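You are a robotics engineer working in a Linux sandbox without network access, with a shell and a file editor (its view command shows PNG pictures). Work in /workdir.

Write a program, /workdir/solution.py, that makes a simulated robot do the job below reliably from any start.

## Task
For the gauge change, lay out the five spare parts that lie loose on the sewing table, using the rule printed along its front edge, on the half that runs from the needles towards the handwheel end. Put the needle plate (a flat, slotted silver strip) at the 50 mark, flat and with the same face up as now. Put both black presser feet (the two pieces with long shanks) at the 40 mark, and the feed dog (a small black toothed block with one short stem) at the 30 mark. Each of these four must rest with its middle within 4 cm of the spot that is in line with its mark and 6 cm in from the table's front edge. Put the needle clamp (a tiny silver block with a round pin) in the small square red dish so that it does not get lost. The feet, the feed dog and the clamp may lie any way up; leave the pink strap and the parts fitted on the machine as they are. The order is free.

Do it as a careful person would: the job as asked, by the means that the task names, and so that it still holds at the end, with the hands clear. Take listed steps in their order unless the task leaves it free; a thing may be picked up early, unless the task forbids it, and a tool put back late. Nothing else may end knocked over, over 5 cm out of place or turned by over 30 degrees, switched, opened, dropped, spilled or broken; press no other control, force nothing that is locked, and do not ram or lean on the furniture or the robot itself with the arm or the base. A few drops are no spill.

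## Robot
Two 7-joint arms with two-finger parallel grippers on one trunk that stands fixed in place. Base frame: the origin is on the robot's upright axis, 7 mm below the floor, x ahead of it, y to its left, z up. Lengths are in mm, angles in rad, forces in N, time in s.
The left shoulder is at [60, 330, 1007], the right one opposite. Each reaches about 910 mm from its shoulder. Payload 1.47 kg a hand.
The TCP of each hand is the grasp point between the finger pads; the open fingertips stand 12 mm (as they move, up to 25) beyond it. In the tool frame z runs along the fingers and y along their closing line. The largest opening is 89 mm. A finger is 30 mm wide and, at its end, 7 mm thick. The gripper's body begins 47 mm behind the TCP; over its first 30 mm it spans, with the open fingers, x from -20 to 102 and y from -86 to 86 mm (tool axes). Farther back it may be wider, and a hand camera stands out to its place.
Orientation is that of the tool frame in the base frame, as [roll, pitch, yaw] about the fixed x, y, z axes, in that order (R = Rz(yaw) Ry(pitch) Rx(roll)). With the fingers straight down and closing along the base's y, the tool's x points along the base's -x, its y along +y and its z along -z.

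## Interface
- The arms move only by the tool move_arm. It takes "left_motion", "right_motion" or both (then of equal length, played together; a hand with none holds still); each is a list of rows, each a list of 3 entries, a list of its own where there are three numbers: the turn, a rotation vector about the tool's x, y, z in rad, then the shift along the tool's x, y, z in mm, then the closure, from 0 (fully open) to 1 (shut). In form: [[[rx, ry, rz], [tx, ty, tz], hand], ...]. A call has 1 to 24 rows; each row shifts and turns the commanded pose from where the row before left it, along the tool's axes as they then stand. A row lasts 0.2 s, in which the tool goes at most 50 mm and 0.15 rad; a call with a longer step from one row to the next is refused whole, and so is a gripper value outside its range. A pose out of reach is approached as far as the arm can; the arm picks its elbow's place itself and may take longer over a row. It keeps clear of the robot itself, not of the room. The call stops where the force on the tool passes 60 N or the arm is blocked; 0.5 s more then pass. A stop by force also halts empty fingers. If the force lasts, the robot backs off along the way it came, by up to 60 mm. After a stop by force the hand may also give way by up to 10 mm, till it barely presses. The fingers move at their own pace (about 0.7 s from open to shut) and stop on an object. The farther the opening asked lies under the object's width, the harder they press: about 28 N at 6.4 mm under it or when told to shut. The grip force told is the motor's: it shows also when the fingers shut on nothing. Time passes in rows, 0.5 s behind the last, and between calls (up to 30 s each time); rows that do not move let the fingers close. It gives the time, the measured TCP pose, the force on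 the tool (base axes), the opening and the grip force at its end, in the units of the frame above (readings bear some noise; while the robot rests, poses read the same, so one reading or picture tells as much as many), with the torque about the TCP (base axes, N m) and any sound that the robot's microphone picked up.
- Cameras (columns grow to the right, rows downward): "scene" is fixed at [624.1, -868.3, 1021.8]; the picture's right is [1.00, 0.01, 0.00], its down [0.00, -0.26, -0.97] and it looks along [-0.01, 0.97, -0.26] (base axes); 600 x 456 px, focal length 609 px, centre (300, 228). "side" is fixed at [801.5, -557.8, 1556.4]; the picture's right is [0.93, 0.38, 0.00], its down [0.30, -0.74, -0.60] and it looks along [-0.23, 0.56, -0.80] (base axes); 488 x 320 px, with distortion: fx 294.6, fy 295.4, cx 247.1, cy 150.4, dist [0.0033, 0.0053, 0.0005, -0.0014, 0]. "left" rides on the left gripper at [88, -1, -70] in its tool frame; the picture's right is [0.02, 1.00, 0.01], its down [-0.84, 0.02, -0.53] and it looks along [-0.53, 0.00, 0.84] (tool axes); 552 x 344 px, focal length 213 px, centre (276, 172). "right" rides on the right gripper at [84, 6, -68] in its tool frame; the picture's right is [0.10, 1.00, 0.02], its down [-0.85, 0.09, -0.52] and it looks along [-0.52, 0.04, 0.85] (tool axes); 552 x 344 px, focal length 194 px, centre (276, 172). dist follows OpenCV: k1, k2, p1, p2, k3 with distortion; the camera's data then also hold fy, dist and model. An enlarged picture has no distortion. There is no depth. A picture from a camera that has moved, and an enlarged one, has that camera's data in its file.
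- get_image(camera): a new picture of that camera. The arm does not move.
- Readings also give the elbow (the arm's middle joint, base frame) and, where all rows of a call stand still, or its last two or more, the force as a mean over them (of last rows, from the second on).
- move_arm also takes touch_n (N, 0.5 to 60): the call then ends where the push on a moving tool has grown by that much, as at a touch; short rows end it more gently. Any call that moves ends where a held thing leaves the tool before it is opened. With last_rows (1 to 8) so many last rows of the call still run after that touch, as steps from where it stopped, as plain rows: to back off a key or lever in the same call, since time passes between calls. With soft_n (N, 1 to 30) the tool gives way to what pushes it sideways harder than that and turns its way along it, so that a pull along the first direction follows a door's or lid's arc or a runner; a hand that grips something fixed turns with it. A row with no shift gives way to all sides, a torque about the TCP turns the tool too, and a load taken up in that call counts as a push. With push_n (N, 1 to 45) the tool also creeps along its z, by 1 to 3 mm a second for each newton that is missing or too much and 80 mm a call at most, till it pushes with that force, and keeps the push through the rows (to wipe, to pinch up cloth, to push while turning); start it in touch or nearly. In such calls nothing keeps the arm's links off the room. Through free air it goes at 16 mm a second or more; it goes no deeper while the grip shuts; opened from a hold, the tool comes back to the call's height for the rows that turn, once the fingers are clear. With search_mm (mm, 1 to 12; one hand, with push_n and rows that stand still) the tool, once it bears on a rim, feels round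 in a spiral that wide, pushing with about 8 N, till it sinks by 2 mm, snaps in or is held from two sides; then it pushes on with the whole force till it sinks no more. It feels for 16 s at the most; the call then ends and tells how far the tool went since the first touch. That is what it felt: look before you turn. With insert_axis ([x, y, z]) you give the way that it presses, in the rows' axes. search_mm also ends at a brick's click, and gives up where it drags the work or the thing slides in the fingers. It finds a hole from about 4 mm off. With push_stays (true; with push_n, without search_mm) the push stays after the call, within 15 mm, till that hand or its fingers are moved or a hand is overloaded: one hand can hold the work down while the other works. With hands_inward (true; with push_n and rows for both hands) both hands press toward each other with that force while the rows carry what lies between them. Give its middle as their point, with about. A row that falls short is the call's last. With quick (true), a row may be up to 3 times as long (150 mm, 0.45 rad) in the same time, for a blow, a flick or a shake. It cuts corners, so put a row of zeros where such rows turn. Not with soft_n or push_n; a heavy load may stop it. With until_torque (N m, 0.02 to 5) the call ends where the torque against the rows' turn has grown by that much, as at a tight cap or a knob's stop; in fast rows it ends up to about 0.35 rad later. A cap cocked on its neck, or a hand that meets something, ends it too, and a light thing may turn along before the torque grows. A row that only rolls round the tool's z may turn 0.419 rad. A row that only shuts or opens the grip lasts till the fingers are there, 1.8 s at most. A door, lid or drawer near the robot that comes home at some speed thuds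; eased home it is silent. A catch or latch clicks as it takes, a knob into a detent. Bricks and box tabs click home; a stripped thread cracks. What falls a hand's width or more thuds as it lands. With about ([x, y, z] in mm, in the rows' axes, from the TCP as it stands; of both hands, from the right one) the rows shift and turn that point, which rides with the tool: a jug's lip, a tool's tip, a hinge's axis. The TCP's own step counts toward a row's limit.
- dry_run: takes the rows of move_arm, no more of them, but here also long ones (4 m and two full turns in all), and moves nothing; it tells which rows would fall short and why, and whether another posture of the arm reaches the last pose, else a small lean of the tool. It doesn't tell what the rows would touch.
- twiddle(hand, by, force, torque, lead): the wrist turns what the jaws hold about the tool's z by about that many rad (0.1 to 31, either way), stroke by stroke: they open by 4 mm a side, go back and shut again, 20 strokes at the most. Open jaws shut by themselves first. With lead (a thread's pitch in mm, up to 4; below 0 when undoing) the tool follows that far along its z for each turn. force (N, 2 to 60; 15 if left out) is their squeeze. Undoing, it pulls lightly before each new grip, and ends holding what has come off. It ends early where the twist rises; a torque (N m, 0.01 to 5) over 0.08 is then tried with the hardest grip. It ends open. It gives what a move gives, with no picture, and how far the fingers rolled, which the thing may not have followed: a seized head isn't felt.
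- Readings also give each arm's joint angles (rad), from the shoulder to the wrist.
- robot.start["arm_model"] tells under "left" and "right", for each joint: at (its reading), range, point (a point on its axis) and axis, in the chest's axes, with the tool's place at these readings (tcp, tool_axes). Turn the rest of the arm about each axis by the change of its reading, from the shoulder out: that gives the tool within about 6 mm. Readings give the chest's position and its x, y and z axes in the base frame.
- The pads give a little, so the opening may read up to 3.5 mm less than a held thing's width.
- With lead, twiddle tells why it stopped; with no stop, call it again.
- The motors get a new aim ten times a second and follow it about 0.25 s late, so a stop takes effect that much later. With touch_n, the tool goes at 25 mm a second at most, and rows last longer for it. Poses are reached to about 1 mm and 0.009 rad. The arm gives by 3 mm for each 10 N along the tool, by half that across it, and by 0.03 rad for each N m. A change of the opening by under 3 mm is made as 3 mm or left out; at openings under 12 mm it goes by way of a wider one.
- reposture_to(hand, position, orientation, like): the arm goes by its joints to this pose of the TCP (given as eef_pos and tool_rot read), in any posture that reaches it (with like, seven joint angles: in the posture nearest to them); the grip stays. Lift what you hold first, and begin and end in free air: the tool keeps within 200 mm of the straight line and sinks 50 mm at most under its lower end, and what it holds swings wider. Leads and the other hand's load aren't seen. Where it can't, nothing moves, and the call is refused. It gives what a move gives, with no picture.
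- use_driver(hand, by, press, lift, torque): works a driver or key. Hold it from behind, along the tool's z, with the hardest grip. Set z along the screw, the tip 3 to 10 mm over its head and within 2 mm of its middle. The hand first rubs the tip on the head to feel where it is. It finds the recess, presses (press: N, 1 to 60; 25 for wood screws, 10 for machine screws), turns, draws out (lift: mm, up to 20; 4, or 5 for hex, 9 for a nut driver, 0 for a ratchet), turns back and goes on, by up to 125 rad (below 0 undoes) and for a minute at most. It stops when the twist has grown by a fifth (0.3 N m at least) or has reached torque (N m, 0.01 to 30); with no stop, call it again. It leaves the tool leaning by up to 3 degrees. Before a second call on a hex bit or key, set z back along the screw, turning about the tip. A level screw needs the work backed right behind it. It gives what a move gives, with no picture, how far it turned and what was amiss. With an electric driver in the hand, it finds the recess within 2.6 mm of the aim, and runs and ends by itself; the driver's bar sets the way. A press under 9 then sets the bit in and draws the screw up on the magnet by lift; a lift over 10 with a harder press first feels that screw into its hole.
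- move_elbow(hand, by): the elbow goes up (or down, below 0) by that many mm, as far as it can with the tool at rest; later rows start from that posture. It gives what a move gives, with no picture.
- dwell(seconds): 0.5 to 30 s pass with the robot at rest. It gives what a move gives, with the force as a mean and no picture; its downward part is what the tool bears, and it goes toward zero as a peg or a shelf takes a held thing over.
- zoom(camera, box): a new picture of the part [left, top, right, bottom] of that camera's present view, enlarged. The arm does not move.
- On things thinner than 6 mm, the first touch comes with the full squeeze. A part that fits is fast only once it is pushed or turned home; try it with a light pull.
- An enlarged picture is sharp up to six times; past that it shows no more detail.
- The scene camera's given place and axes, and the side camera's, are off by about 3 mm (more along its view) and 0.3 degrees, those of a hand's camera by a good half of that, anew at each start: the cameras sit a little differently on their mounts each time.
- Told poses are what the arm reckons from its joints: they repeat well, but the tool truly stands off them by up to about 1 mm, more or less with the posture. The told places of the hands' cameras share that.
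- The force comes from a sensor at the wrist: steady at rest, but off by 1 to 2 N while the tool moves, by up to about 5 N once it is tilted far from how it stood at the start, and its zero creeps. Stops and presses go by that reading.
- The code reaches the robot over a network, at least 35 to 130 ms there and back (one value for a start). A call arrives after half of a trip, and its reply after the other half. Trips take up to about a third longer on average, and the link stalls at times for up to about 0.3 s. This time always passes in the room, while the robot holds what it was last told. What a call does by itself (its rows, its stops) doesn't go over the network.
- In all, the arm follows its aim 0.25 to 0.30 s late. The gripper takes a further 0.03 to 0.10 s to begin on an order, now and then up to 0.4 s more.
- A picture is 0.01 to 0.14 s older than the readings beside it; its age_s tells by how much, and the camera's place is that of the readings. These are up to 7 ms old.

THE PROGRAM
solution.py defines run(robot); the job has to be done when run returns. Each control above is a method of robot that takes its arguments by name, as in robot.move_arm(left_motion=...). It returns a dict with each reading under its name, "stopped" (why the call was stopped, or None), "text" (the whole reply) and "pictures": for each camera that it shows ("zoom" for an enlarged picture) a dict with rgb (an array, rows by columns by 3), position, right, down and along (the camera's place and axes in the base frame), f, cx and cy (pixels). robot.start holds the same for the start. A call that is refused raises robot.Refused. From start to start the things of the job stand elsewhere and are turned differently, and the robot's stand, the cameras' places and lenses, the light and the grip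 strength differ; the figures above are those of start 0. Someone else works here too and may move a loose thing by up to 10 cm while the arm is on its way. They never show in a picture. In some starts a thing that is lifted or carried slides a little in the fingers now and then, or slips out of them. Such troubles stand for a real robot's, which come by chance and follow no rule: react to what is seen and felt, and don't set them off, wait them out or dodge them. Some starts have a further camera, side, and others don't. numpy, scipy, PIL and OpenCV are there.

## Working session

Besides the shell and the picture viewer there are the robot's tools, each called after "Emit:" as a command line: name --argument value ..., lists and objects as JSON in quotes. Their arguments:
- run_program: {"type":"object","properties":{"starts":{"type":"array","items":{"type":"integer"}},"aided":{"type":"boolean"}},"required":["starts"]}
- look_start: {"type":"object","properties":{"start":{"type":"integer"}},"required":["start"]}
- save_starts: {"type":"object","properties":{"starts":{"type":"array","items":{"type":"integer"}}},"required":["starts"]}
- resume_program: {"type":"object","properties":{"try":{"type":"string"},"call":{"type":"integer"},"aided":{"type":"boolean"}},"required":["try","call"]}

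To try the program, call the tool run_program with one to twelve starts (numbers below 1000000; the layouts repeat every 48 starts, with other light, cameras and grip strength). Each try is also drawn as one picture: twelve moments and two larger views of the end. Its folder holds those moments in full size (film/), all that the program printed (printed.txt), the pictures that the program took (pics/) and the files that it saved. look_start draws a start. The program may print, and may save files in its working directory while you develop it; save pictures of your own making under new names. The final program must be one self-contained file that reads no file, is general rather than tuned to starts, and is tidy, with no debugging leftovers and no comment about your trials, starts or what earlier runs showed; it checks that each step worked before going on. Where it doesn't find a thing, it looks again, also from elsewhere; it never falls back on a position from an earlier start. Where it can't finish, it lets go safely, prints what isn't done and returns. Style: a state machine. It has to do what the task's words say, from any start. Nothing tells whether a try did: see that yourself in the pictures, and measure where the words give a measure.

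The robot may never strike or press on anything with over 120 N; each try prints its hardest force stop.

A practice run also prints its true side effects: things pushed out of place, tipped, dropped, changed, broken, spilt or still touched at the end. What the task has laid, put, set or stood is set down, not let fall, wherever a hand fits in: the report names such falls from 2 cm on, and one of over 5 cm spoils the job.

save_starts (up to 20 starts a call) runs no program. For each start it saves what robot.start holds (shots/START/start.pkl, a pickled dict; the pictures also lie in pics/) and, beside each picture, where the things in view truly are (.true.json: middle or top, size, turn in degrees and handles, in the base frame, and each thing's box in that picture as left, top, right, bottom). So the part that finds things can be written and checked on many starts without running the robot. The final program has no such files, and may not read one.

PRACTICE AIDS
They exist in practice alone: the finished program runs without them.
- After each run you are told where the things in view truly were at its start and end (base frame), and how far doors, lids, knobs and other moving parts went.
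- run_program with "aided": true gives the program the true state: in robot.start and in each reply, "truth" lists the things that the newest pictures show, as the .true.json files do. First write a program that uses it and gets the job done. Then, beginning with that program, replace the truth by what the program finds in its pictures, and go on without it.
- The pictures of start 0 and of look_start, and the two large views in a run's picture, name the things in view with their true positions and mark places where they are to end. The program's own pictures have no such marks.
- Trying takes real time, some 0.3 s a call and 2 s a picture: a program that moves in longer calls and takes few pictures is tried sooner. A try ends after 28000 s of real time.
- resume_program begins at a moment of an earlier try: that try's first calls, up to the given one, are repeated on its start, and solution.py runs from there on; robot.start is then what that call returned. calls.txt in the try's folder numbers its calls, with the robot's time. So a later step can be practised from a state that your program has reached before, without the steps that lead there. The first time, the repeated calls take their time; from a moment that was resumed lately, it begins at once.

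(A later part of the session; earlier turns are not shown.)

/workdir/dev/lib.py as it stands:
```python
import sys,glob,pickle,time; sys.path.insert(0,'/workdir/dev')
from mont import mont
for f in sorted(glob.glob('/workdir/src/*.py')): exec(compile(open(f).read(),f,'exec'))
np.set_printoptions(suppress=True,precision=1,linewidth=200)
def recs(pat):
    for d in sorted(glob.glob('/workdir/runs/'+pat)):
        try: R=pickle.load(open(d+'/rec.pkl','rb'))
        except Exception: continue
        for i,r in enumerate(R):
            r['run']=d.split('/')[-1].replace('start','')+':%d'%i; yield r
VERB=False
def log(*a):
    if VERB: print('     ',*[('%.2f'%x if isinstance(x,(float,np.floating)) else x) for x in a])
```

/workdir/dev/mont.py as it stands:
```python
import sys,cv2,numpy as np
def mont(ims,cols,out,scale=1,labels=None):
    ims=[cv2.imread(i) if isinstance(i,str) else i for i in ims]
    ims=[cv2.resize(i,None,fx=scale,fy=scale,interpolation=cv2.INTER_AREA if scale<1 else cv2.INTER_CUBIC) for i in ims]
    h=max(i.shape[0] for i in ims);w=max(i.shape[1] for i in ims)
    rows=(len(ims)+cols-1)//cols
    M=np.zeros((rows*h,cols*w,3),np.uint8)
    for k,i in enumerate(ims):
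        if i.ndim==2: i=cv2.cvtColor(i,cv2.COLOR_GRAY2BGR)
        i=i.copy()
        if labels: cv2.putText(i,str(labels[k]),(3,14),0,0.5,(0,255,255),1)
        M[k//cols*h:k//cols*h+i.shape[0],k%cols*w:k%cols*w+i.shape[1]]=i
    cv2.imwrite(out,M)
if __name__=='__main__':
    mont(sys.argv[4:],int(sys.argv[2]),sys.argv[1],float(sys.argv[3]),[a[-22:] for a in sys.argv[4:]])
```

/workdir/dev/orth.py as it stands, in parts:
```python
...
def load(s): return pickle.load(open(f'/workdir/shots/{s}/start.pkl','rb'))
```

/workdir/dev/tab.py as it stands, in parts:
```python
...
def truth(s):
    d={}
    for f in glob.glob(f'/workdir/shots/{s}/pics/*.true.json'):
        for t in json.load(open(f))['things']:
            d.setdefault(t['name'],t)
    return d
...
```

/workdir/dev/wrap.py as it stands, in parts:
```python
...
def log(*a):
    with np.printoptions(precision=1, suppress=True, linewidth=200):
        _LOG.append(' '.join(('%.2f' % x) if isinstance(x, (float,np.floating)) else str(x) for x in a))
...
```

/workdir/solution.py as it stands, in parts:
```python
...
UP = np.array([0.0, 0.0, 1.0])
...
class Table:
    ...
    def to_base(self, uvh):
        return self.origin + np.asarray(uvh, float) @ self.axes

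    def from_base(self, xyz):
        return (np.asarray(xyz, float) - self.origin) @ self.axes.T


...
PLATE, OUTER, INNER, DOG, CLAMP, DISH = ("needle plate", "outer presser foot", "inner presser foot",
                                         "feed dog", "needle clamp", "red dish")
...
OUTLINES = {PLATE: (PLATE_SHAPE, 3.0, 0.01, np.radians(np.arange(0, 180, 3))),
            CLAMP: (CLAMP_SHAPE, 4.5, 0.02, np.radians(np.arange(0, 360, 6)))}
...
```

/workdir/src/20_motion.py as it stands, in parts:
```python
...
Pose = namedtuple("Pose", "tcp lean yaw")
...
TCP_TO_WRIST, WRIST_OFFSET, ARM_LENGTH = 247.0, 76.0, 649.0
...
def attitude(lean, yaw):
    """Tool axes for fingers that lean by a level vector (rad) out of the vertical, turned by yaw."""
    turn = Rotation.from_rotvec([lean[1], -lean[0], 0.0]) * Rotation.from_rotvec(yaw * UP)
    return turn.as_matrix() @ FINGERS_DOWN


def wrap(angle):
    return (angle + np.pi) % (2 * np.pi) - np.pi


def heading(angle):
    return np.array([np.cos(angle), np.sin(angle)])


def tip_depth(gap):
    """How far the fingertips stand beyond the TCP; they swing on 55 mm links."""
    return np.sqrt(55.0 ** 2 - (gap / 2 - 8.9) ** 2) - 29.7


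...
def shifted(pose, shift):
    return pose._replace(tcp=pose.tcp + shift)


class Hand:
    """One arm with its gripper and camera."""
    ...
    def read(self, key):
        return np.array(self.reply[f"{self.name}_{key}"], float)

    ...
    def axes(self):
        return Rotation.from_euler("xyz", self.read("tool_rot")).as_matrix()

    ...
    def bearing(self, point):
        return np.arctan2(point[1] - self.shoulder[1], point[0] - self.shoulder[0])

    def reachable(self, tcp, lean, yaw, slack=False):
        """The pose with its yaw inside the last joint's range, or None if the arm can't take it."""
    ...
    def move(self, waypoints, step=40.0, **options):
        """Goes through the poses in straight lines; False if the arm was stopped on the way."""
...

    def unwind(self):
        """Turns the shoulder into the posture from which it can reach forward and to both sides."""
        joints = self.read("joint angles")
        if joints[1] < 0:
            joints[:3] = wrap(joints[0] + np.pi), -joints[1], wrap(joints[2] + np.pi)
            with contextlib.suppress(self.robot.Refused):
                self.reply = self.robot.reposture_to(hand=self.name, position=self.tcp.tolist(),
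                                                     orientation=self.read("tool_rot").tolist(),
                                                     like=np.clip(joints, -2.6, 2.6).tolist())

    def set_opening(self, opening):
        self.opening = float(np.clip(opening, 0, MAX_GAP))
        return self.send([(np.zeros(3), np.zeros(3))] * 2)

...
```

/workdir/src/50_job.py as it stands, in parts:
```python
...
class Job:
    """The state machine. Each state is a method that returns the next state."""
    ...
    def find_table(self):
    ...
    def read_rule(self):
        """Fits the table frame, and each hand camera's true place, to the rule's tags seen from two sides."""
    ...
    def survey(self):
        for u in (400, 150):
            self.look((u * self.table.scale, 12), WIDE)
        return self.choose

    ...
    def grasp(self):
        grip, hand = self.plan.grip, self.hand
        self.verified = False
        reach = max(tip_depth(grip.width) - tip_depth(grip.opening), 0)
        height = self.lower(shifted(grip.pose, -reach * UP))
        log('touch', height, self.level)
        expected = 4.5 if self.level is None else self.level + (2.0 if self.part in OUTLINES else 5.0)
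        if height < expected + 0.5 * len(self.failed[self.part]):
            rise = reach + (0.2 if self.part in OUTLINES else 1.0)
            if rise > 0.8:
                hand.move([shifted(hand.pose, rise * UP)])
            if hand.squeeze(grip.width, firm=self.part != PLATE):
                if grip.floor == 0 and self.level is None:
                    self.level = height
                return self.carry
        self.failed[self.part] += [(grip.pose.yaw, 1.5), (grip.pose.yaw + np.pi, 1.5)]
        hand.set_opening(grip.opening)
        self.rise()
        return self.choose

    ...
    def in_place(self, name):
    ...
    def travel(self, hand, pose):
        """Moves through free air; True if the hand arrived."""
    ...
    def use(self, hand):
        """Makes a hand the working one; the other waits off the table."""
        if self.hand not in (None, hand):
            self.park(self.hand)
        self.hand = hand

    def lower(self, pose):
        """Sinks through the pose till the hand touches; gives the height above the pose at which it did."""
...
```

Emit:
run_program --starts '[3,5,6,7,8,26]' --aided true

```text
start 3: the program ran to its end; ended at 313 s after 151 calls; force stops 0; side effects: none; picture: runs/011_start3/film.png
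truly, at the start (base frame, mm): three eighths needle plate middle [602.0, -58.0, 709.0], turned -156.0 degrees; 50 cm mark of the table rule top [603.0, -337.0, 708.0], turned -96.0 degrees; three eighths outer presser foot middle [677.0, -20.0, 715.0], turned -95.0 degrees; 40 cm mark of the table rule top [613.0, -246.0, 708.0], turned -96.0 degrees; three eighths inner presser foot middle [658.0, -18.0, 722.0], turned -98.0 degrees; three eighths feed dog middle [657.0, 49.0, 712.0], turned -89.0 degrees; 30 cm mark of the table rule top [622.0, -154.0, 708.0], turned -96.0 degrees; three eighths needle clamp middle [688.0, 76.0, 711.0], turned -30.0 degrees; screw dish top [699.0, 321.0, 711.0], turned 129.0 degrees; thread take-up link middle [751.0, 87.0, 880.0], turned to 0.0 degrees (shut 0.0, open 52.0); right tension knob middle [734.0, 101.0, 818.0], turned to 0.0 degrees (shut -120.0, open 120.0); left tension knob middle [738.0, 134.0, 811.0], turned to 0.0 degrees (shut -120.0, open 120.0); stitch key middle [738.0, 56.0, 831.0], slid to -0.0 (shut 0.0, open 3.0); lamp key middle [736.0, 37.0, 831.0], slid to -0.0 (shut 0.0, open 3.0); reverse lever middle [709.0, -244.0, 771.0], turned to -0.0 degrees (shut 0.0, open 24.0); bobbin winder lever middle [753.0, -220.0, 917.0], turned to 0.0 degrees (shut 0.0, open 25.0)
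truly, at the end (base frame, mm): three eighths needle plate middle [604.0, -338.0, 709.0], turned -155.0 degrees; 50 cm mark of the table rule top [603.0, -337.0, 708.0], turned -96.0 degrees; three eighths outer presser foot middle [616.0, -259.0, 715.0], turned -84.0 degrees; 40 cm mark of the table rule top [613.0, -246.0, 708.0], turned -96.0 degrees; three eighths inner presser foot middle [603.0, -223.0, 715.0], turned 176.0 degrees; three eighths feed dog middle [624.0, -154.0, 712.0], turned -92.0 degrees; 30 cm mark of the table rule top [622.0, -154.0, 708.0], turned -96.0 degrees; three eighths needle clamp middle [699.0, 321.0, 714.0], turned -29.0 degrees; screw dish top [699.0, 321.0, 711.0], turned 129.0 degrees; three eighths presser foot sole middle [593.0, -260.0, 720.0], turned to 26.5 degrees (shut -4.0, open 27.0); screw dish middle [699.0, 321.0, 714.0], turned 129.0 degrees; power switch middle [729.0, -466.0, 744.0], turned to -13.0 degrees (shut -13.0, open 13.0); speed knob middle [731.0, -406.0, 730.0], turned to 0.0 degrees (shut -70.0, open 70.0); handwheel middle [749.0, -289.0, 855.0], turned to 0.0 degrees (shut 0.0, open 360.0); reverse lever middle [709.0, -244.0, 771.0], turned to -0.0 degrees (shut 0.0, open 24.0); bobbin winder lever middle [753.0, -220.0, 917.0], turned to 0.0 degrees (shut 0.0, open 25.0)
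truly, parts that move: thread take-up link turns from 0 (shut) to 52 (open) degrees: 0 at the start, 0 to 0 on the way, 0 at the end; right tension knob turns from -120 (shut) to 120 (open) degrees: 0 at the start, 0 to 0 on the way, 0 at the end; left tension knob turns from -120 (shut) to 120 (open) degrees: 0 at the start, 0 to 0 on the way, 0 at the end; stitch key slides from 0 (shut) to 3 (open) mm: -0 at the start, -0 to -0 on the way, -0 at the end; lamp key slides from 0 (shut) to 3 (open) mm: -0 at the start, -0 to -0 on the way, -0 at the end; reverse lever turns from 0 (shut) to 24 (open) degrees: -0 at the start, -0 to -0 on the way, -0 at the end; bobbin winder lever turns from 0 (shut) to 25 (open) degrees: 0 at the start, 0 to 0 on the way, 0 at the end; stitch length dial turns from -192 (shut) to 135 (open) degrees: 0 at the start, 0 to 0 on the way, 0 at the end
All five parts are laid out.

start 5: the program ran to its end; ended at 461 s after 213 calls; force stops 0; side effects: none; picture: runs/011_start5/film.png
truly, at the start (base frame, mm): three eighths needle plate middle [689.0, 14.0, 714.0], turned -117.0 degrees; 50 cm mark of the table rule top [759.0, -279.0, 713.0], turned -83.0 degrees; three eighths outer presser foot middle [761.0, 56.0, 720.0], turned -82.0 degrees; 40 cm mark of the table rule top [748.0, -185.0, 713.0], turned -83.0 degrees; three eighths inner presser foot middle [742.0, 54.0, 728.0], turned -85.0 degrees; three eighths feed dog middle [725.0, 120.0, 717.0], turned -76.0 degrees; 30 cm mark of the table rule top [737.0, -91.0, 713.0], turned -83.0 degrees; three eighths needle clamp middle [750.0, 155.0, 716.0], turned -17.0 degrees; screw dish top [835.0, 388.0, 716.0], turned -22.0 degrees; thread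 take-up link middle [811.0, 180.0, 891.0], turned to 0.0 degrees (shut 0.0, open 52.0); right tension knob middle [791.0, 190.0, 826.0], turned to 0.0 degrees (shut -120.0, open 120.0); stitch key middle [805.0, 146.0, 840.0], slid to -0.0 (shut 0.0, open 3.0); left tension knob middle [787.0, 224.0, 819.0], turned to 0.0 degrees (shut -120.0, open 120.0); lamp key middle [807.0, 126.0, 840.0], slid to -0.0 (shut 0.0, open 3.0); three eighths presser foot sole middle [737.0, 54.0, 726.0], turned to 27.0 degrees (shut -4.0, open 27.0)
truly, at the end (base frame, mm): three eighths needle plate middle [761.0, -279.0, 714.0], turned -137.0 degrees; 50 cm mark of the table rule top [759.0, -279.0, 713.0], turned -83.0 degrees; three eighths outer presser foot middle [756.0, -200.0, 720.0], turned -82.0 degrees; 40 cm mark of the table rule top [748.0, -185.0, 713.0], turned -83.0 degrees; three eighths inner presser foot middle [752.0, -158.0, 721.0], turned -161.0 degrees; three eighths feed dog middle [726.0, -82.0, 717.0], turned -107.0 degrees; 30 cm mark of the table rule top [737.0, -91.0, 713.0], turned -83.0 degrees; three eighths needle clamp middle [835.0, 388.0, 720.0], turned 3.0 degrees; screw dish top [835.0, 388.0, 717.0], turned -22.0 degrees
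truly, parts that move: thread take-up link turns from 0 (shut) to 52 (open) degrees: 0 at the start, 0 to 0 on the way, 0 at the end; right tension knob turns from -120 (shut) to 120 (open) degrees: 0 at the start, 0 to 0 on the way, 0 at the end; stitch key slides from 0 (shut) to 3 (open) mm: -0 at the start, -0 to -0 on the way, -0 at the end; left tension knob turns from -120 (shut) to 120 (open) degrees: 0 at the start, 0 to 0 on the way, 0 at the end; lamp key slides from 0 (shut) to 3 (open) mm: -0 at the start, -0 to -0 on the way, -0 at the end; three eighths presser foot sole turns from -4 (shut) to 27 (open) degrees: 27 at the start, 26.5 to 27 on the way, 26.5 at the end; presser bar slides from 0 (shut) to 15 (open) mm: 2.7 at the start, 2.7 to 2.7 on the way, 2.7 at the end; reverse lever turns from 0 (shut) to 24 (open) degrees: -0 at the start, -0 to -0 on the way, -0 at the end
All five parts are laid out.

start 6: the program ran to its end; ended at 368 s after 170 calls; force stops 0; side effects: none; picture: runs/011_start6/film.png
truly, at the start (base frame, mm): three eighths needle plate middle [705.0, -44.0, 704.0], turned 22.0 degrees; 50 cm mark of the table rule top [669.0, -304.0, 702.0], turned -92.0 degrees; three eighths outer presser foot middle [719.0, 20.0, 710.0], turned -90.0 degrees; 40 cm mark of the table rule top [671.0, -211.0, 702.0], turned -92.0 degrees; three eighths inner presser foot middle [700.0, 21.0, 717.0], turned -93.0 degrees; three eighths feed dog middle [693.0, 88.0, 706.0], turned -85.0 degrees; 30 cm mark of the table rule top [674.0, -119.0, 702.0], turned -92.0 degrees; three eighths needle clamp middle [723.0, 117.0, 706.0], turned -26.0 degrees; screw dish top [817.0, 372.0, 706.0], turned 76.0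 degrees; bobbin winder lever middle [810.0, -175.0, 913.0], turned to 0.0 degrees (shut 0.0, open 25.0); thread take-up link middle [785.0, 133.0, 877.0], turned to 0.0 degrees (shut 0.0, open 52.0); left tension knob middle [768.0, 179.0, 806.0], turned to 0.0 degrees (shut -120.0, open 120.0); right tension knob middle [767.0, 146.0, 814.0], turned to 0.0 degrees (shut -120.0, open 120.0); winder spindle middle [814.0, -151.0, 911.0], turned to 0.0 degrees (shut 0.0, open 360.0); handwheel middle [811.0, -245.0, 851.0], turned to 0.0 degrees (shut 0.0, open 360.0); reverse lever middle [768.0, -202.0, 766.0], turned to -0.0 degrees (shut 0.0, open 24.0)
truly, at the end (base frame, mm): three eighths needle plate middle [663.0, -308.0, 704.0], turned 24.0 degrees; 50 cm mark of the table rule top [669.0, -304.0, 702.0], turned -92.0 degrees; three eighths outer presser foot middle [675.0, -227.0, 710.0], turned -78.0 degrees; 40 cm mark of the table rule top [671.0, -211.0, 702.0], turned -92.0 degrees; three eighths inner presser foot middle [672.0, -192.0, 710.0], turned -172.0 degrees; three eighths feed dog middle [670.0, -109.0, 706.0], turned -116.0 degrees; 30 cm mark of the table rule top [674.0, -119.0, 702.0], turned -92.0 degrees; three eighths needle clamp middle [816.0, 384.0, 709.0], turned 14.0 degrees; screw dish top [814.0, 380.0, 706.0], turned 77.0 degrees; three eighths presser foot sole middle [652.0, -230.0, 715.0], turned to 26.8 degrees (shut -4.0, open 27.0); power switch middle [805.0, -424.0, 739.0], turned to -13.0 degrees (shut -13.0, open 13.0); speed knob middle [802.0, -364.0, 725.0], turned to 0.0 degrees (shut -70.0, open 70.0)
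truly, parts that move: bobbin winder lever turns from 0 (shut) to 25 (open) degrees: 0 at the start, 0 to 0 on the way, 0 at the end; thread take-up link turns from 0 (shut) to 52 (open) degrees: 0 at the start, 0 to 0 on the way, 0 at the end; left tension knob turns from -120 (shut) to 120 (open) degrees: 0 at the start, 0 to 0 on the way, 0 at the end; right tension knob turns from -120 (shut) to 120 (open) degrees: 0 at the start, 0 to 0 on the way, 0 at the end; winder spindle turns from 0 (shut) to 360 (open) degrees: 0 at the start, 0 to 0 on the way, 0 at the end; handwheel turns from 0 (shut) to 360 (open) degrees: 0 at the start, 0 to 0 on the way, 0 at the end; reverse lever turns from 0 (shut) to 24 (open) degrees: -0 at the start, -0 to -0 on the way, -0 at the end; stitch length dial turns from -192 (shut) to 135 (open) degrees: 0 at the start, 0 to 0 on the way, 0 at the end
All five parts are laid out.

start 7: the program ran to its end; ended at 369 s after 168 calls; force stops 0; side effects: none; picture: runs/011_start7/film.png
truly, at the start (base frame, mm): three eighths needle plate middle [641.0, -45.0, 823.0], turned -163.0 degrees; 50 cm mark of the table rule top [677.0, -347.0, 821.0], turned -84.0 degrees; three eighths outer presser foot middle [686.0, 35.0, 830.0], turned -83.0 degrees; 40 cm mark of the table rule top [666.0, -239.0, 821.0], turned -84.0 degrees; three eighths inner presser foot middle [664.0, 33.0, 838.0], turned -86.0 degrees; three eighths feed dog middle [646.0, 109.0, 826.0], turned -77.0 degrees; 30 cm mark of the table rule top [655.0, -132.0, 821.0], turned -84.0 degrees; three eighths needle clamp middle [676.0, 147.0, 825.0], turned -18.0 degrees; screw dish top [595.0, 578.0, 825.0], turned -74.0 degrees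; thread take-up link middle [745.0, 175.0, 1023.0], turned to 0.0 degrees (shut 0.0, open 52.0); right tension knob middle [722.0, 187.0, 951.0], turned to 0.0 degrees (shut -120.0, open 120.0); left tension knob middle [718.0, 226.0, 942.0], turned to 0.0 degrees (shut -120.0, open 120.0); stitch key middle [737.0, 137.0, 966.0], slid to -0.0 (shut 0.0, open 3.0); lamp key middle [739.0, 114.0, 966.0], slid to -0.0 (shut 0.0, open 3.0); three eighths presser foot sole middle [659.0, 33.0, 836.0], turned to 27.0 degrees (shut -4.0, open 27.0); quarter inch needle clamp middle [775.0, 206.0, 894.0], turned -84.0 degrees
truly, at the end (base frame, mm): three eighths needle plate middle [678.0, -347.0, 823.0], turned -163.0 degrees; 50 cm mark of the table rule top [677.0, -347.0, 821.0], turned -84.0 degrees; three eighths outer presser foot middle [675.0, -254.0, 830.0], turned -84.0 degrees; 40 cm mark of the table rule top [666.0, -239.0, 821.0], turned -84.0 degrees; three eighths inner presser foot middle [665.0, -214.0, 830.0], turned 175.0 degrees; three eighths feed dog middle [649.0, -123.0, 826.0], turned -122.0 degrees; 30 cm mark of the table rule top [655.0, -132.0, 821.0], turned -84.0 degrees; three eighths needle clamp middle [601.0, 581.0, 829.0], turned -46.0 degrees; screw dish top [595.0, 578.0, 825.0], turned -74.0 degrees; screw dish middle [595.0, 578.0, 828.0], turned -74.0 degrees; three eighths presser foot sole middle [648.0, -254.0, 836.0], turned to 26.4 degrees (shut -4.0, open 27.0); left tension knob middle [718.0, 226.0, 942.0], turned to 0.0 degrees (shut -120.0, open 120.0); right tension knob middle [722.0, 187.0, 951.0], turned to 0.0 degrees (shut -120.0, open 120.0)
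truly, parts that move: thread take-up link turns from 0 (shut) to 52 (open) degrees: 0 at the start, 0 to 0 on the way, 0 at the end; right tension knob turns from -120 (shut) to 120 (open) degrees: 0 at the start, 0 to 0 on the way, 0 at the end; left tension knob turns from -120 (shut) to 120 (open) degrees: 0 at the start, 0 to 0 on the way, 0 at the end; stitch key slides from 0 (shut) to 3 (open) mm: -0 at the start, -0 to -0 on the way, -0 at the end; lamp key slides from 0 (shut) to 3 (open) mm: -0 at the start, -0 to -0 on the way, -0 at the end; three eighths presser foot sole turns from -4 (shut) to 27 (open) degrees: 27 at the start, 26.4 to 27 on the way, 26.4 at the end; stitch length dial turns from -192 (shut) to 135 (open) degrees: 0 at the start, 0 to 0 on the way, 0 at the end; reverse lever turns from 0 (shut) to 24 (open) degrees: -0 at the start, -0 to -0 on the way, -0 at the end
All five parts are laid out.

start 8: the program ran to its end; ended at 386 s after 190 calls; force stops 0; side effects: none; picture: runs/011_start8/film.png
truly, at the start (base frame, mm): three eighths needle plate middle [628.0, -107.0, 722.0], turned 167.0 degrees; 50 cm mark of the table rule top [624.0, -368.0, 720.0], turned -94.0 degrees; three eighths outer presser foot middle [689.0, -35.0, 728.0], turned -92.0 degrees; 40 cm mark of the table rule top [630.0, -272.0, 720.0], turned -94.0 degrees; three eighths inner presser foot middle [669.0, -33.0, 735.0], turned -96.0 degrees; three eighths feed dog middle [665.0, 36.0, 724.0], turned -87.0 degrees; 30 cm mark of the table rule top [637.0, -176.0, 720.0], turned -94.0 degrees; three eighths needle clamp middle [696.0, 65.0, 724.0], turned -28.0 degrees; screw dish top [699.0, 376.0, 724.0], turned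 32.0 degrees; bobbin winder lever middle [775.0, -240.0, 938.0], turned to 0.0 degrees (shut 0.0, open 25.0); winder spindle middle [780.0, -215.0, 936.0], turned to 0.0 degrees (shut 0.0, open 360.0); thread take-up link middle [761.0, 79.0, 900.0], turned to 0.0 degrees (shut 0.0, open 52.0); reverse lever middle [730.0, -266.0, 786.0], turned to -0.0 degrees (shut 0.0, open 24.0); handwheel middle [774.0, -312.0, 874.0], turned to 0.0 degrees (shut 0.0, open 360.0); left tension knob middle [745.0, 128.0, 828.0], turned to 0.0 degrees (shut -120.0, open 120.0); right tension knob middle [743.0, 93.0, 835.0], turned to 0.0 degrees (shut -120.0, open 120.0)
truly, at the end (base frame, mm): three eighths needle plate middle [625.0, -368.0, 722.0], turned 164.0 degrees; 50 cm mark of the table rule top [624.0, -368.0, 720.0], turned -94.0 degrees; three eighths outer presser foot middle [634.0, -287.0, 728.0], turned -93.0 degrees; 40 cm mark of the table rule top [630.0, -272.0, 720.0], turned -94.0 degrees; three eighths inner presser foot middle [633.0, -246.0, 728.0], turned 166.0 degrees; three eighths feed dog middle [639.0, -176.0, 724.0], turned -102.0 degrees; 30 cm mark of the table rule top [637.0, -176.0, 720.0], turned -94.0 degrees; three eighths needle clamp middle [699.0, 377.0, 727.0], turned -28.0 degrees; screw dish top [700.0, 375.0, 724.0], turned 32.0 degrees; three eighths presser foot sole middle [611.0, -284.0, 734.0], turned to 25.0 degrees (shut -4.0, open 27.0); screw dish middle [700.0, 375.0, 727.0], turned 32.0 degrees; handwheel middle [774.0, -312.0, 874.0], turned to 0.0 degrees (shut 0.0, open 360.0); speed knob middle [759.0, -435.0, 743.0], turned to 0.0 degrees (shut -70.0, open 70.0); reverse lever middle [730.0, -266.0, 786.0],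 turned to -0.0 degrees (shut 0.0, open 24.0); bobbin winder lever middle [775.0, -240.0, 938.0], turned to 0.0 degrees (shut 0.0, open 25.0)
truly, parts that move: bobbin winder lever turns from 0 (shut) to 25 (open) degrees: 0 at the start, 0 to 0 on the way, 0 at the end; winder spindle turns from 0 (shut) to 360 (open) degrees: 0 at the start, 0 to 0 on the way, 0 at the end; thread take-up link turns from 0 (shut) to 52 (open) degrees: 0 at the start, 0 to 0 on the way, 0 at the end; reverse lever turns from 0 (shut) to 24 (open) degrees: -0 at the start, -0 to -0 on the way, -0 at the end; handwheel turns from 0 (shut) to 360 (open) degrees: 0 at the start, 0 to 0 on the way, 0 at the end; left tension knob turns from -120 (shut) to 120 (open) degrees: 0 at the start, 0 to 0 on the way, 0 at the end; right tension knob turns from -120 (shut) to 120 (open) degrees: 0 at the start, 0 to 0 on the way, 0 at the end; stitch length dial turns from -192 (shut) to 135 (open) degrees: 0 at the start, 0 to 0 on the way, 0 at the end
All five parts are laid out.

start 26: the program ran to its end; ended at 396 s after 176 calls; force stops 0; side effects: none; picture: runs/011_start26/film.png
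truly, at the start (base frame, mm): three eighths needle plate middle [588.0, 412.0, 787.0], turned 22.0 degrees; 50 cm mark of the table rule top [751.0, 178.0, 786.0], turned -52.0 degrees; three eighths outer presser foot middle [559.0, 493.0, 794.0], turned -50.0 degrees; 40 cm mark of the table rule top [686.0, 260.0, 786.0], turned -52.0 degrees; three eighths inner presser foot middle [542.0, 480.0, 802.0], turned -53.0 degrees; three eighths feed dog middle [488.0, 532.0, 790.0], turned -45.0 degrees; 30 cm mark of the table rule top [621.0, 341.0, 786.0], turned -52.0 degrees; three eighths needle clamp middle [492.0, 579.0, 789.0], turned 14.0 degrees; screw dish top [378.0, 943.0, 790.0], turned 59.0 degrees; thread take-up link middle [534.0, 638.0, 981.0], turned to 0.0 degrees (shut 0.0, open 52.0); lamp key middle [561.0, 585.0, 926.0], slid to -0.0 (shut 0.0, open 3.0); stitch key middle [547.0, 602.0, 926.0], slid to -0.0 (shut 0.0, open 3.0); right tension knob middle [509.0, 636.0, 911.0], turned to 0.0 degrees (shut -120.0, open 120.0); left tension knob middle [486.0, 665.0, 903.0], turned to 0.0 degrees (shut -120.0, open 120.0); three eighths presser foot sole middle [538.0, 477.0, 800.0], turned to 27.0 degrees (shut -4.0, open 27.0); presser bar middle [557.0, 691.0, 857.0], slid to 3.0 (shut 0.0, open 17.0)
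truly, at the end (base frame, mm): three eighths needle plate middle [748.0, 185.0, 787.0], turned 22.0 degrees; 50 cm mark of the table rule top [751.0, 178.0, 786.0], turned -52.0 degrees; three eighths outer presser foot middle [699.0, 253.0, 794.0], turned -42.0 degrees; 40 cm mark of the table rule top [686.0, 260.0, 786.0], turned -52.0 degrees; three eighths inner presser foot middle [673.0, 277.0, 794.0], turned 26.0 degrees; three eighths feed dog middle [622.0, 342.0, 790.0], turned -49.0 degrees; 30 cm mark of the table rule top [621.0, 341.0, 786.0], turned -52.0 degrees; three eighths needle clamp middle [378.0, 943.0, 794.0], turned 14.0 degrees; screw dish top [382.0, 948.0, 790.0], turned 58.0 degrees; lamp key middle [561.0, 585.0, 926.0], slid to -0.0 (shut 0.0, open 3.0); stitch key middle [547.0, 602.0, 926.0], slid to -0.0 (shut 0.0, open 3.0); right tension knob middle [509.0, 636.0, 911.0], turned to 0.0 degrees (shut -120.0, open 120.0); thread take-up link middle [534.0, 638.0, 981.0], turned to 0.0 degrees (shut 0.0, open 52.0); left tension knob middle [486.0, 665.0, 903.0], turned to 0.0 degrees (shut -120.0, open 120.0); denim strap middle [414.0, 606.0, 694.0], its own corners [[175.0, 513.0, 506.0], [210.0, 447.0, 506.0], [697.0, 760.0, 787.0], [653.0, 820.0, 787.0]], 77% lying open; stitch length dial middle [688.0, 403.0, 839.0], turned to 0.0 degrees (shut -192.0, open 135.0)
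truly, parts that move: thread take-up link turns from 0 (shut) to 52 (open) degrees: 0 at the start, 0 to 0 on the way, 0 at the end; lamp key slides from 0 (shut) to 3 (open) mm: -0 at the start, -0 to -0 on the way, -0 at the end; stitch key slides from 0 (shut) to 3 (open) mm: -0 at the start, -0 to -0 on the way, -0 at the end; right tension knob turns from -120 (shut) to 120 (open) degrees: 0 at the start, 0 to 0 on the way, 0 at the end; left tension knob turns from -120 (shut) to 120 (open) degrees: 0 at the start, 0 to 0 on the way, 0 at the end; three eighths presser foot sole turns from -4 (shut) to 27 (open) degrees: 27 at the start, 26.3 to 27 on the way, 26.6 at the end; presser bar slides from 0 (shut) to 17 (open) mm: 3 at the start, 3 to 3 on the way, 3 at the end; right slide plate slides from 0 (shut) to 54 (open) mm: -0 at the start, -0 to -0 on the way, -0 at the end
All five parts are laid out.
```

```bash
cd /workdir; cat > dev/events.py <<'E'
import sys,glob,re
for d in sorted(glob.glob('/workdir/runs/'+sys.argv[1])):
    L=open(d+'/log.txt').read().split('\n'); out=[]; part=''
    for l in L:
        w=l.split()
        if l.startswith('STATE inspect'): part=w[2][:5] if w[2]!='needle' else w[3]; out.append('| '+part.upper())
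        elif l.startswith('plan'): out.append('%s c%.0f/%.0f'%(w[1][0],float(w[3]),float(w[4])))
        elif l.startswith('still'): out.append('s'+re.search(r'\d\.\d\d',l).group())
        elif l.startswith('touch'): out.append('t%.1f'%float(w[1]))
        elif l.startswith('setdown'): out.append('d%.1f'%float(w[1]))
        elif l.startswith('aim'): out.append(re.sub(r'\s+',' ',l))
        elif l.startswith(('STATE recover','STATE verify','STATE turn_over')): out.append(w[1].upper())
        elif l.startswith(('SHORT','NOPLAN','REFUSED','STOPPED','RESULT','Traceback','NOTE')): out.append(re.sub(r'\s+',' ',l)[:80])
        elif 'left the tool' in l: out.append('left'+w[0])
        elif 'stopped in' in l and 'as much as was asked' not in l: out.append('STOP'+w[0])
        elif 'out of reach' in l: out.append('reach'+w[0])
    print(d.split('/')[-1],' '.join(out))
E
python3 dev/events.py '011*'; grep -h reposture runs/011*/log.txt | head -8
```

```text
011_start26 REFUSED reposture_to it found no way there; nothing moved SHORT [ 4. -1.6 -1.8] 0.04 [ 0.2 -0.2] | PLATE l c1/1 s0.76 t-2.1 d-2.1 | OUTER l c0/0 s0.86 t-1.5 d-0.1 | INNER l c0/0 s0.68 t-2.1 d-1.1 | FEED l c0/0 s0.98 t-2.0 d-0.7 | CLAMP l c4/4 s0.45 t-0.0 | CLAMP l c5/5 s0.44 t-0.8 aim [-1.2 7.2] d-0.2 VERIFY SHORT [3.1 1.4 0.5] 0.40 [0.3 0.3] RESULT OK plate 8 outer 15 inner 21 dog 1 clamp 6 calls 175
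011_start3 REFUSED reposture_to it found no way there; nothing moved SHORT [-2.4 -0.8 2.9] 0.46 [-0.1 0. ] | PLATE r c0/0 s0.90 t-0.2 d-0.1 | OUTER r c1/1 s0.91 t0.1 d1.2 | INNER r c0/0 s0.95 t-0.4 d4.1 | FEED r c0/0 s1.02 t-0.4 d0.7 | CLAMP REFUSED reposture_to it found no way there; nothing moved l c8/8 s0.39 t1.1 aim [-0.9 2.2] d0.8 VERIFY REFUSED reposture_to it found no way there; nothing moved RESULT OK plate 1 outer 13 inner 25 dog 2 clamp 0 calls 148
011_start5 | PLATE r c1/1 s0.77 t2.1 left#42 RECOVER | PLATE r c3/3 s0.82 t2.2 d2.6 | OUTER r c2/2 s1.20 t3.2 d3.7 | INNER r c1/1 s1.16 t3.2 d3.8 | FEED l c1/1 s1.12 t2.8 d3.5 | CLAMP l c5/5 s0.50 t3.3 aim [-0.5 2.5] d2.9 | OUTER VERIFY RESULT OK plate 2 outer 17 inner 27 dog 14 clamp 0 calls 213
011_start6 | PLATE r c6/6 s0.77 t-0.7 left#31 RECOVER | PLATE r c2/2 s0.83 t-1.0 left#46 RECOVER | PLATE | OUTER r c1/1 s1.01 t-0.5 left#62 d0.6 | INNER r c0/0 s0.86 t-1.0 d-0.2 | FEED l c1/1 s1.00 t-1.0 d0.2 | CLAMP l c7/7 s0.54 t-0.2 aim [-3.5 -0.1] d1.1 VERIFY RESULT OK plate 7 outer 16 inner 19 dog 11 clamp 4 calls 170
011_start7 | PLATE r c0/0 s0.79 t-0.8 d-0.7 | OUTER r c1/1 s1.01 t-0.0 d0.8 | INNER r c0/0 s0.80 t-0.5 d-0.1 | FEED l c1/1 s1.04 t-0.6 d0.5 | CLAMP l c5/5 s0.42 t0.9 aim [-2.3 2.3] d2.6 VERIFY RESULT OK plate 1 outer 17 inner 25 dog 11 clamp 7 calls 168
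011_start8 SHORT [2.8 0.2 1.5] 0.42 [0.1 0.2] reach#9 SHORT [-0.2 27.2 -3.7] -10.33 [-1.6 1.4] reach#10 SHORT [ 0.4 27.3 -3.7] -10.46 [-1.7 1.4] reach#11 | PLATE r c0/0 s0.70 t0.7 left#36 RECOVER | PLATE r c0/0 s0.74 t0.7 d0.8 | OUTER r c1/1 s0.95 t1.5 d2.0 | INNER r c0/0 s0.94 t0.9 d3.6 | FEED r c0/0 s1.03 t0.7 d2.2 | CLAMP l c7/7 s0.44 t3.2 | CLAMP l c7/7 s0.40 t3.2 aim [-1.1 3.9] d2.7 VERIFY RESULT OK plate 1 outer 16 inner 26 dog 2 clamp 2 calls 190
reposture left [ 2.6  0.7 -2.6  2.5  0.1  1.4 -0.1] [ 2.4  0.8 -2.8  2.5  0.3  1.4 -0.3] None
REFUSED reposture_to it found no way there; nothing moved
reposture right [ 2.3  0.3 -2.6  2.2  0.1  1.2 -0.1] [ 2.1  0.3 -2.6  2.2  0.2  1.3 -0.2] None
reposture left [-2.6  0.8  2.6  2.5 -0.3  1.4  0.3] [-2.6  0.9  2.6  2.5 -0.4  1.5  0.5] None
reposture left [-2.6  0.3  2.4  2.3 -0.2  1.   0.2] [-2.6  0.3  2.2  2.3 -0.3  1.   0.2] None
REFUSED reposture_to it found no way there; nothing moved
REFUSED reposture_to it found no way there; nothing moved
REFUSED reposture_to it found no way there; nothing moved
```

```bash
cd /workdir; grep -E "^   #(39|4[0-2]) |TRUE.*plate" runs/011_start5/log.txt | head -8 | cut -c1-150; echo; grep -E "^   #(2[7-9]|3[01]|4[2-6]) |TRUE.*plate|^plan" runs/011_start6/log.txt | head -18 | cut -c1-170; echo; grep -E "^   #(3[3-6]) |TRUE.*plate" runs/011_start8/log.txt | head -8 | cut -c1-150; echo; head -22 runs/011_start8/log.txt | cut -c1-230; grep -h "^rule" -A1 runs/011*/log.txt | paste - - | sed 's/.*)\] //' | cut -c1-150
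```

```text
   #39 90s r 21 {'touch_n': 2.5} [688.9, 15.6, 738.4] F [-0.2, -0.2, 0.4] g 32.00 0.00 j7 [ 0.8  1.3 -0.8  0.7] el 1041 stopped in row 15 (right hand)
   #40 92s r 10 {'touch_n': 2.5} [687.8, 15.7, 738.6] F [0.3, -0.1, 0.5] g 32.00 0.00 j7 [ 0.8  1.3 -0.8  0.7] el 1043 stopped in row 3 (right hand): 
   #41 93s r 2  [687.6, 15.9, 739.3] F [0.2, 0.1, 2.3] g 19.60 18.00 j7 [ 0.8  1.3 -0.8  0.7] el 1044 
     TRUE ghths needle plate [173. -37.   3.] -> [180. -21.   3.] yaw -137.00 tilt 0
   #42 95s r 6  [688.1, 15.7, 745.9] F [0.2, 0.2, -0.1] g 18.00 0.00 j7 [ 0.8  1.3 -0.8  0.7] el 1044 stopped in row 4 (right hand): the held thing le
     TRUE ghths needle plate [180. -21.   3.] -> [180. -21.  10.] yaw -137.00 tilt 0
     TRUE ghths needle plate [180. -21.  10.] -> [475.   0.  10.] yaw -137.00 tilt 0
     TRUE ghths needle plate [475.   0.  10.] -> [474.   0.   3.] yaw -137.00 tilt 0

plan right cost 5.54 5.54 turn 90.00 yaw 291.82 291.82 lean [ 1.5 -3.7] [ 1.5 -3.7] w 19.42 23.42 to [462.4   0. ] lift 8.00
   #28 67s r 21 {'touch_n': 2.5} [705.0, -42.4, 729.0] F [0.7, 0.1, 0.4] g 23.70 0.20 j7 [-2.5 -1.3  2.6 -1.7] el 1053 stopped in row 17 (right hand): the force on the to
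   #29 69s r 2  [705.0, -42.3, 729.2] F [0.4, 0.0, 0.0] g 19.20 17.70 j7 [-2.5 -1.3  2.6 -1.7] el 1053 
     TRUE ghths needle plate [201.  30.   0.] -> [202.  29.   7.] yaw 22.00 tilt 0
   #30 70s r 6  [704.1, -43.3, 736.6] F [0.4, 0.1, -0.3] g 19.20 18.00 j7 [-2.5 -1.2  2.6 -1.7] el 1060 
     TRUE ghths needle plate [202.  29.   7.] -> [264.  -1.   0.] yaw 22.00 tilt 0
   #31 73s r 24  [668.5, -129.4, 737.9] F [0.4, -0.2, 0.2] g 17.60 0.00 j7 [-2.4 -1.   2.6 -1.9] el 1134 stopped in row 11 (right hand): the held thing left the tool; the
plan right cost 1.67 1.67 turn 90.00 yaw 112.01 112.01 lean [ 1.5 -3.7] [ 1.5 -3.7] w 19.42 31.42 to [462.4   0. ] lift 8.00
   #43 96s r 21 {'touch_n': 2.5} [673.5, -104.5, 728.4] F [0.4, 0.2, 0.2] g 32.10 0.10 j7 [-2.2 -1.2  2.1  1.1] el 1074 stopped in row 16 (right hand): the force on the t
   #44 97s r 2  [673.4, -104.5, 729.1] F [0.7, 0.1, 2.4] g 19.20 18.00 j7 [-2.2 -1.2  2.1  1.1] el 1073 
     TRUE ghths needle plate [264.  -1.   0.] -> [265.  -1.   7.] yaw 22.00 tilt 1
   #45 99s r 6  [673.8, -105.2, 736.4] F [0.0, 0.3, -0.5] g 19.20 17.90 j7 [-2.2 -1.2  2.1  1.1] el 1076 
     TRUE ghths needle plate [265.  -1.   7.] -> [466.  -6.   0.] yaw 24.00 tilt 0
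   #46 103s r 17  [669.2, -303.6, 736.6] F [0.0, 0.1, 0.0] g 17.60 0.30 j7 [-2.3 -1.1  2.1  0.7] el 1104 stopped in row 17 (right hand): the held thing left the tool; the
plan right cost 0.84 0.84 turn 90.00 yaw 358.67 358.67 lean [12.  -0.3] [12.  -0.3] w 36.37 48.37 to [387.9  -6. ] lift 25.72
plan right cost 0.28 0.28 turn 90.00 yaw 370.04 280.04 lean [3.9 0.7] [ 0.7 -3.9] w 14.86 26.86 to [347.9   0. ] lift 8.00
plan left cost 0.56 0.56 turn 90.00 yaw 8.45 -21.55 lean [7.9 1.2] [ 7.4 -2.9] w 24.59 36.59 to [267.4  -6. ] lift 8.00
plan left cost 7.17 7.17 turn 20.00 yaw -3.72 16.28 lean [27.9 -1.8] [26.9  7.9] w 22.52 26.52 to [-216.   129.1] lift 19.00

   #33 73s r 21 {'touch_n': 2.5} [628.9, -106.7, 745.2] F [-0.3, 0.2, 0.2] g 32.40 0.10 j7 [-2.4 -0.8  2.6 -1.3] el 1167 stopped in row 15 (right hand
   #34 75s r 2  [628.0, -106.2, 745.7] F [0.2, -0.1, 2.1] g 19.40 18.20 j7 [-2.4 -0.8  2.6 -1.3] el 1168 
     TRUE ghths needle plate [220. -16.   2.] -> [221. -16.   9.] yaw 167.00 tilt 0
   #35 76s r 6  [628.1, -106.9, 753.5] F [-0.4, 0.2, -0.2] g 19.40 17.80 j7 [-2.4 -0.8  2.6 -1.3] el 1171 
     TRUE ghths needle plate [221. -16.   9.] -> [434.  -2.   2.] yaw 164.00 tilt 0
   #36 80s r 21  [624.9, -346.3, 752.9] F [-0.3, 0.0, -0.1] g 17.60 0.10 j7 [-2.6 -0.7  2.5 -1.7] el 1196 stopped in row 18 (right hand): the held thi
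     TRUE ghths needle plate [435.  -1.   2.] -> [436.  -2.   9.] yaw 164.00 tilt 1
     TRUE ghths needle plate [436.  -2.   9.] -> [481.  -0.   9.] yaw 164.00 tilt 0

STATE find_table None
   #1 7s l 24  [441.2, 457.5, 951.6] F [-0.2, -0.4, 0.2] g 88.90 0.00 j7 [-0.5 -0.2  0.2 -0.2] el 1303 
   #2 8s l 4  [429.5, 479.6, 950.1] F [-0.3, -0.2, -0.1] g 88.90 0.00 j7 [-0.5 -0.2  0.1 -0. ] el 1304 
reposture left [ 2.6  0.2 -2.6  2.3  0.   1.  -0. ] [ 2.3  0.2 -2.7  2.3  0.1  1.  -0.1] None
   #4 18s r 24  [433.8, -462.3, 947.5] F [-0.3, 0.3, -0.3] g 88.90 0.20 j7 [-2.5  0.4  2.2  0.1] el 1292 
   #5 19s r 4  [422.9, -479.9, 948.7] F [0.0, 0.1, -0.2] g 88.90 0.20 j7 [-2.6  0.4  2.3  0.3] el 1290 
STATE read_rule None
   #6 23s l 15  [605.7, 30.9, 828.7] F [-0.5, -0.3, -0.5] g 88.90 0.10 j7 [ 2.9 -0.7 -2.3  0.1] el 1208 
SHORT [2.8 0.2 1.5] 0.42 [0.1 0.2]
   #7 24s l 3  [602.5, 30.2, 827.5] F [-0.5, -0.2, -0.5] g 88.90 0.10 j7 [ 2.9 -0.7 -2.3  0.1] el 1209 
  pic 0 read_rule left [141.9 -19.9] (170, 35) eye [142.7 -20.2 200.6]
   #9 28s l 18  [605.4, -195.1, 866.1] F [-1.0, 0.0, -1.0] g 88.90 0.00 j7 [ 3.1 -1.5 -1.6  2.2] el 1015 left hand out of reach, approached as far as the arm can: row 15 (row 15: joint 1 at its end (1 is at the shoulder); short by
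SHORT [-0.2 27.2 -3.7] -10.33 [-1.6  1.4]
   #10 29s l 4  [606.0, -195.0, 866.1] F [-1.2, -0.3, -1.2] g 88.90 0.10 j7 [ 3.1 -1.5 -1.6  2.2] el 1015 left hand out of reach, approached as far as the arm can: row 1 (row 1: joint 1 at its end (1 is at the shoulder); short by 
SHORT [ 0.4 27.3 -3.7] -10.46 [-1.7  1.4]
   #11 30s l 4  [606.2, -196.0, 866.2] F [-1.0, -0.3, -1.2] g 88.90 0.00 j7 [ 3.1 -1.5 -1.6  2.2] el 1015 left hand out of reach, approached as far as the arm can: row 1 (row 1: joint 1 at its end (1 is at the shoulder); short by 
  pic 1 read_rule left [236.5 -19.9] (170, 35) eye [218.7 -10.9 208.5]
   #13 34s l 20  [428.7, 480.2, 950.4] F [-0.3, -0.4, -0.3] g 88.90 0.10 j7 [ 1.4 -1.5 -1.1  0.9] el 1053 
reposture left [-1.7  1.5  2.1  2.2 -1.2  1.9  0.9] [-1.8  1.4  2.   2.2 -1.2  1.9  0.9] None
   #15 42s r 9  [582.7, -343.3, 832.7] F [0.3, -0.6, -0.3] g 88.90 0.10 j7 [-2.5 -0.3  2.5  0.7] el 1276 
  pic 2 read_rule right [520.3 -19.9] (170, 35) eye [520.6 -20.1 199.1]
   #17 46s r 16  [589.4, -376.4, 835.4] F [-0.4, -0.2, -0.3] g 88.90 0.00 j7 [-2.5 -0.3  2.5 -1.4] el 1274 
[[ 0.4 -1.2 -1.7]	 [ 0.2 -0.2  1.5]] 0.14 [428.  587.  787.7] 38.40 1.0421
[[ 1.6 -1.  -3.3]
 [ 1.7 -1.3  1.5]] 0.16 [651.8 121.4 707.6] -6.01 0.9228	--
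[[ 3.6 -0.7 -1.8]	 [ 0.8  0.3  1.7]] 0.22 [704.8 191.5 711. ] 6.80 0.9479
[[-0.2  0.6 -1.6]
 [-0.2 -0.1  1.5]] 0.16 [682.  157.6 703.8] -1.58 0.9248	--
[[-0.9  0.8  4.5]	 [ 1.8  1.8  0.6]] 0.48 [623.7 189.6 822. ] 5.70 1.0769
[[-0.  -1.7  0.6]
 [ 2.7 -0.6  1.3]] 0.23 [659.  111.2 719.7] -4.04 0.9595	
```

```bash
cd /workdir && python3 - <<'E'
p='src/20_motion.py'; s=open(p).read()
a=s.index('    def unwind'); b=s.index('    def set_opening')
s=s[:a]+'''    def unwind(self):
        """Brings the arm into its untwisted, elbow-up posture, which has room to both sides."""
        joints = self.read("joint angles")
        if abs(joints[2]) > 0.5:
            with contextlib.suppress(self.robot.Refused):
                self.reply = self.robot.reposture_to(
                    hand=self.name, position=self.tcp.tolist(), orientation=self.read("tool_rot").tolist(),
                    like=[-0.4, -0.2, 0.0, joints[3], 0.0, 1.0, 0.0])

'''+s[b:]
open(p,'w').write(s)
p='src/50_job.py'; s=open(p).read()
s=s.replace("self.level + (2.0 if self.part in OUTLINES else 5.0)","self.level + {PLATE: 1.8, CLAMP: 3.2}.get(self.part, 5.0)")
open(p,'w').write(s)
E
cat > dev/exp_plate.py <<'E'

def run(robot):
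    job = Job(robot); job.find_table(); job.read_rule(); job.survey(); job.part = PLATE
    state = job.choose
    while not job.in_place(PLATE): state = state()
    T = job.table; hand = job.hands[1]; job.use(hand)
    def true_plate():
        t = robot.truth['three eighths needle plate']
        return T.from_base(t['centre'])[:2], np.radians(t['yaw']), t['tilt']
    for tilt, press, under in TRIALS:
        uv, yaw, _ = true_plate()
        yaw = wrap(2*(yaw + np.pi/2))/2
        width = 21*T.scale
        tilt = np.radians(tilt); lean = tilt*heading(yaw)
        corner = T.to_base([*uv, 4]) - min(11, 0.9/(np.tan(tilt)+1e-6))*np.append(heading(yaw), 0)
        tcp = corner - attitude(lean, yaw) @ (11, 0, tip_depth(width) - 4)
        pose = hand.reachable(tcp, lean, yaw, slack=True) or Pose(tcp, lean, yaw + 2*np.pi)
        hand.opening = 32
        job.travel(hand, shifted(pose, 14*UP))
        h = job.lower(pose)
        z0 = hand.tcp[2]
        if press: hand.move([shifted(hand.pose, -press*UP)])
        hand.set_opening(width - under)
        g1, dz, f1 = hand.gap, hand.tcp[2]-z0, hand.read('finger_force')
        hand.move([shifted(hand.pose, 8*UP)], step=3)
        res = 'ok' if hand.holds else 'LIFT'
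        if hand.holds:
            back = np.append(np.array([450*T.scale,-5]) - uv, 0) @ T.axes
            hand.move([shifted(hand.pose, back + s*T.axes[0]) for s in (80,-80,0)], step=20)
            res = 'ok' if hand.holds else 'CARRY'
            if hand.holds: job.lower(shifted(pose, back))
        hand.set_opening(32)
        hand.move([shifted(hand.pose, 14*UP)], step=10)
        log('NOTE t%.0f p%.1f u%.1f h%.1f g%.1f dz%.1f F%.0f' % (np.degrees(tilt), press, under, h, g1, dz, f1), res, true_plate()[2])
TRIALS=[(t,p,u) for u in (2.2,1.2,4) for p in (0,1.5) for t in (0,4,8,16)]
E
cat src/*.py dev/exp_plate.py dev/wrap.py > solution.py; cat > /tmp/j.py <<'E'
exec(open('/workdir/dev/lib.py').read())
out=[]
for f in glob.glob('/workdir/runs/%s/joints.pkl'%sys.argv[1]):
    for h,p,r,j in pickle.load(open(f,'rb')):
        H=Hand.__new__(Hand); H.name=h; H.reply={h+'_eef_pos':p,h+'_tool_rot':r,h+'_joint angles':j}; H.shoulder=np.array([60,330 if h=='left' else -330,1007.])
        P=H.pose; spin=P.yaw-H.bearing(P.tcp-TCP_TO_WRIST*H.axes[:,2])-np.pi
        out.append((j[4],np.degrees(spin*(1 if h=='left' else -1)-j[6]),j[6],j[0]))
out=np.array(out)
for lo in np.arange(-1.6,1.6,0.4):
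    m=(out[:,0]>lo)&(out[:,0]<lo+.4)
    if m.any(): print('j5 %.1f n %d err'%(lo+.2,m.sum()),np.percentile(out[m,1],[0,50,100]),'j1',out[m,3].min(),out[m,3].max())
E
python3 /tmp/j.py '011*'
```

```text
j5 -1.4 n 77 err [-55.7 -43.  -20.1] j1 -1.457 2.508
j5 -1.0 n 66 err [-46.2 -36.2 -17.9] j1 -1.895 2.868
j5 -0.6 n 63 err [-44.4 -20.7 -12.4] j1 -2.349 3.068
j5 -0.2 n 95 err [-21.8  -7.4  -1.1] j1 -3.061 2.332
j5 0.2 n 158 err [-3.   8.2 20. ] j1 -3.032 2.375
j5 0.6 n 124 err [ 9.3 20.4 30.6] j1 -2.628 2.295
j5 1.0 n 116 err [19.9 32.5 46.1] j1 -2.923 1.644
j5 1.4 n 3 err [44.6 57.4 59.3] j1 -2.356 -2.18
```

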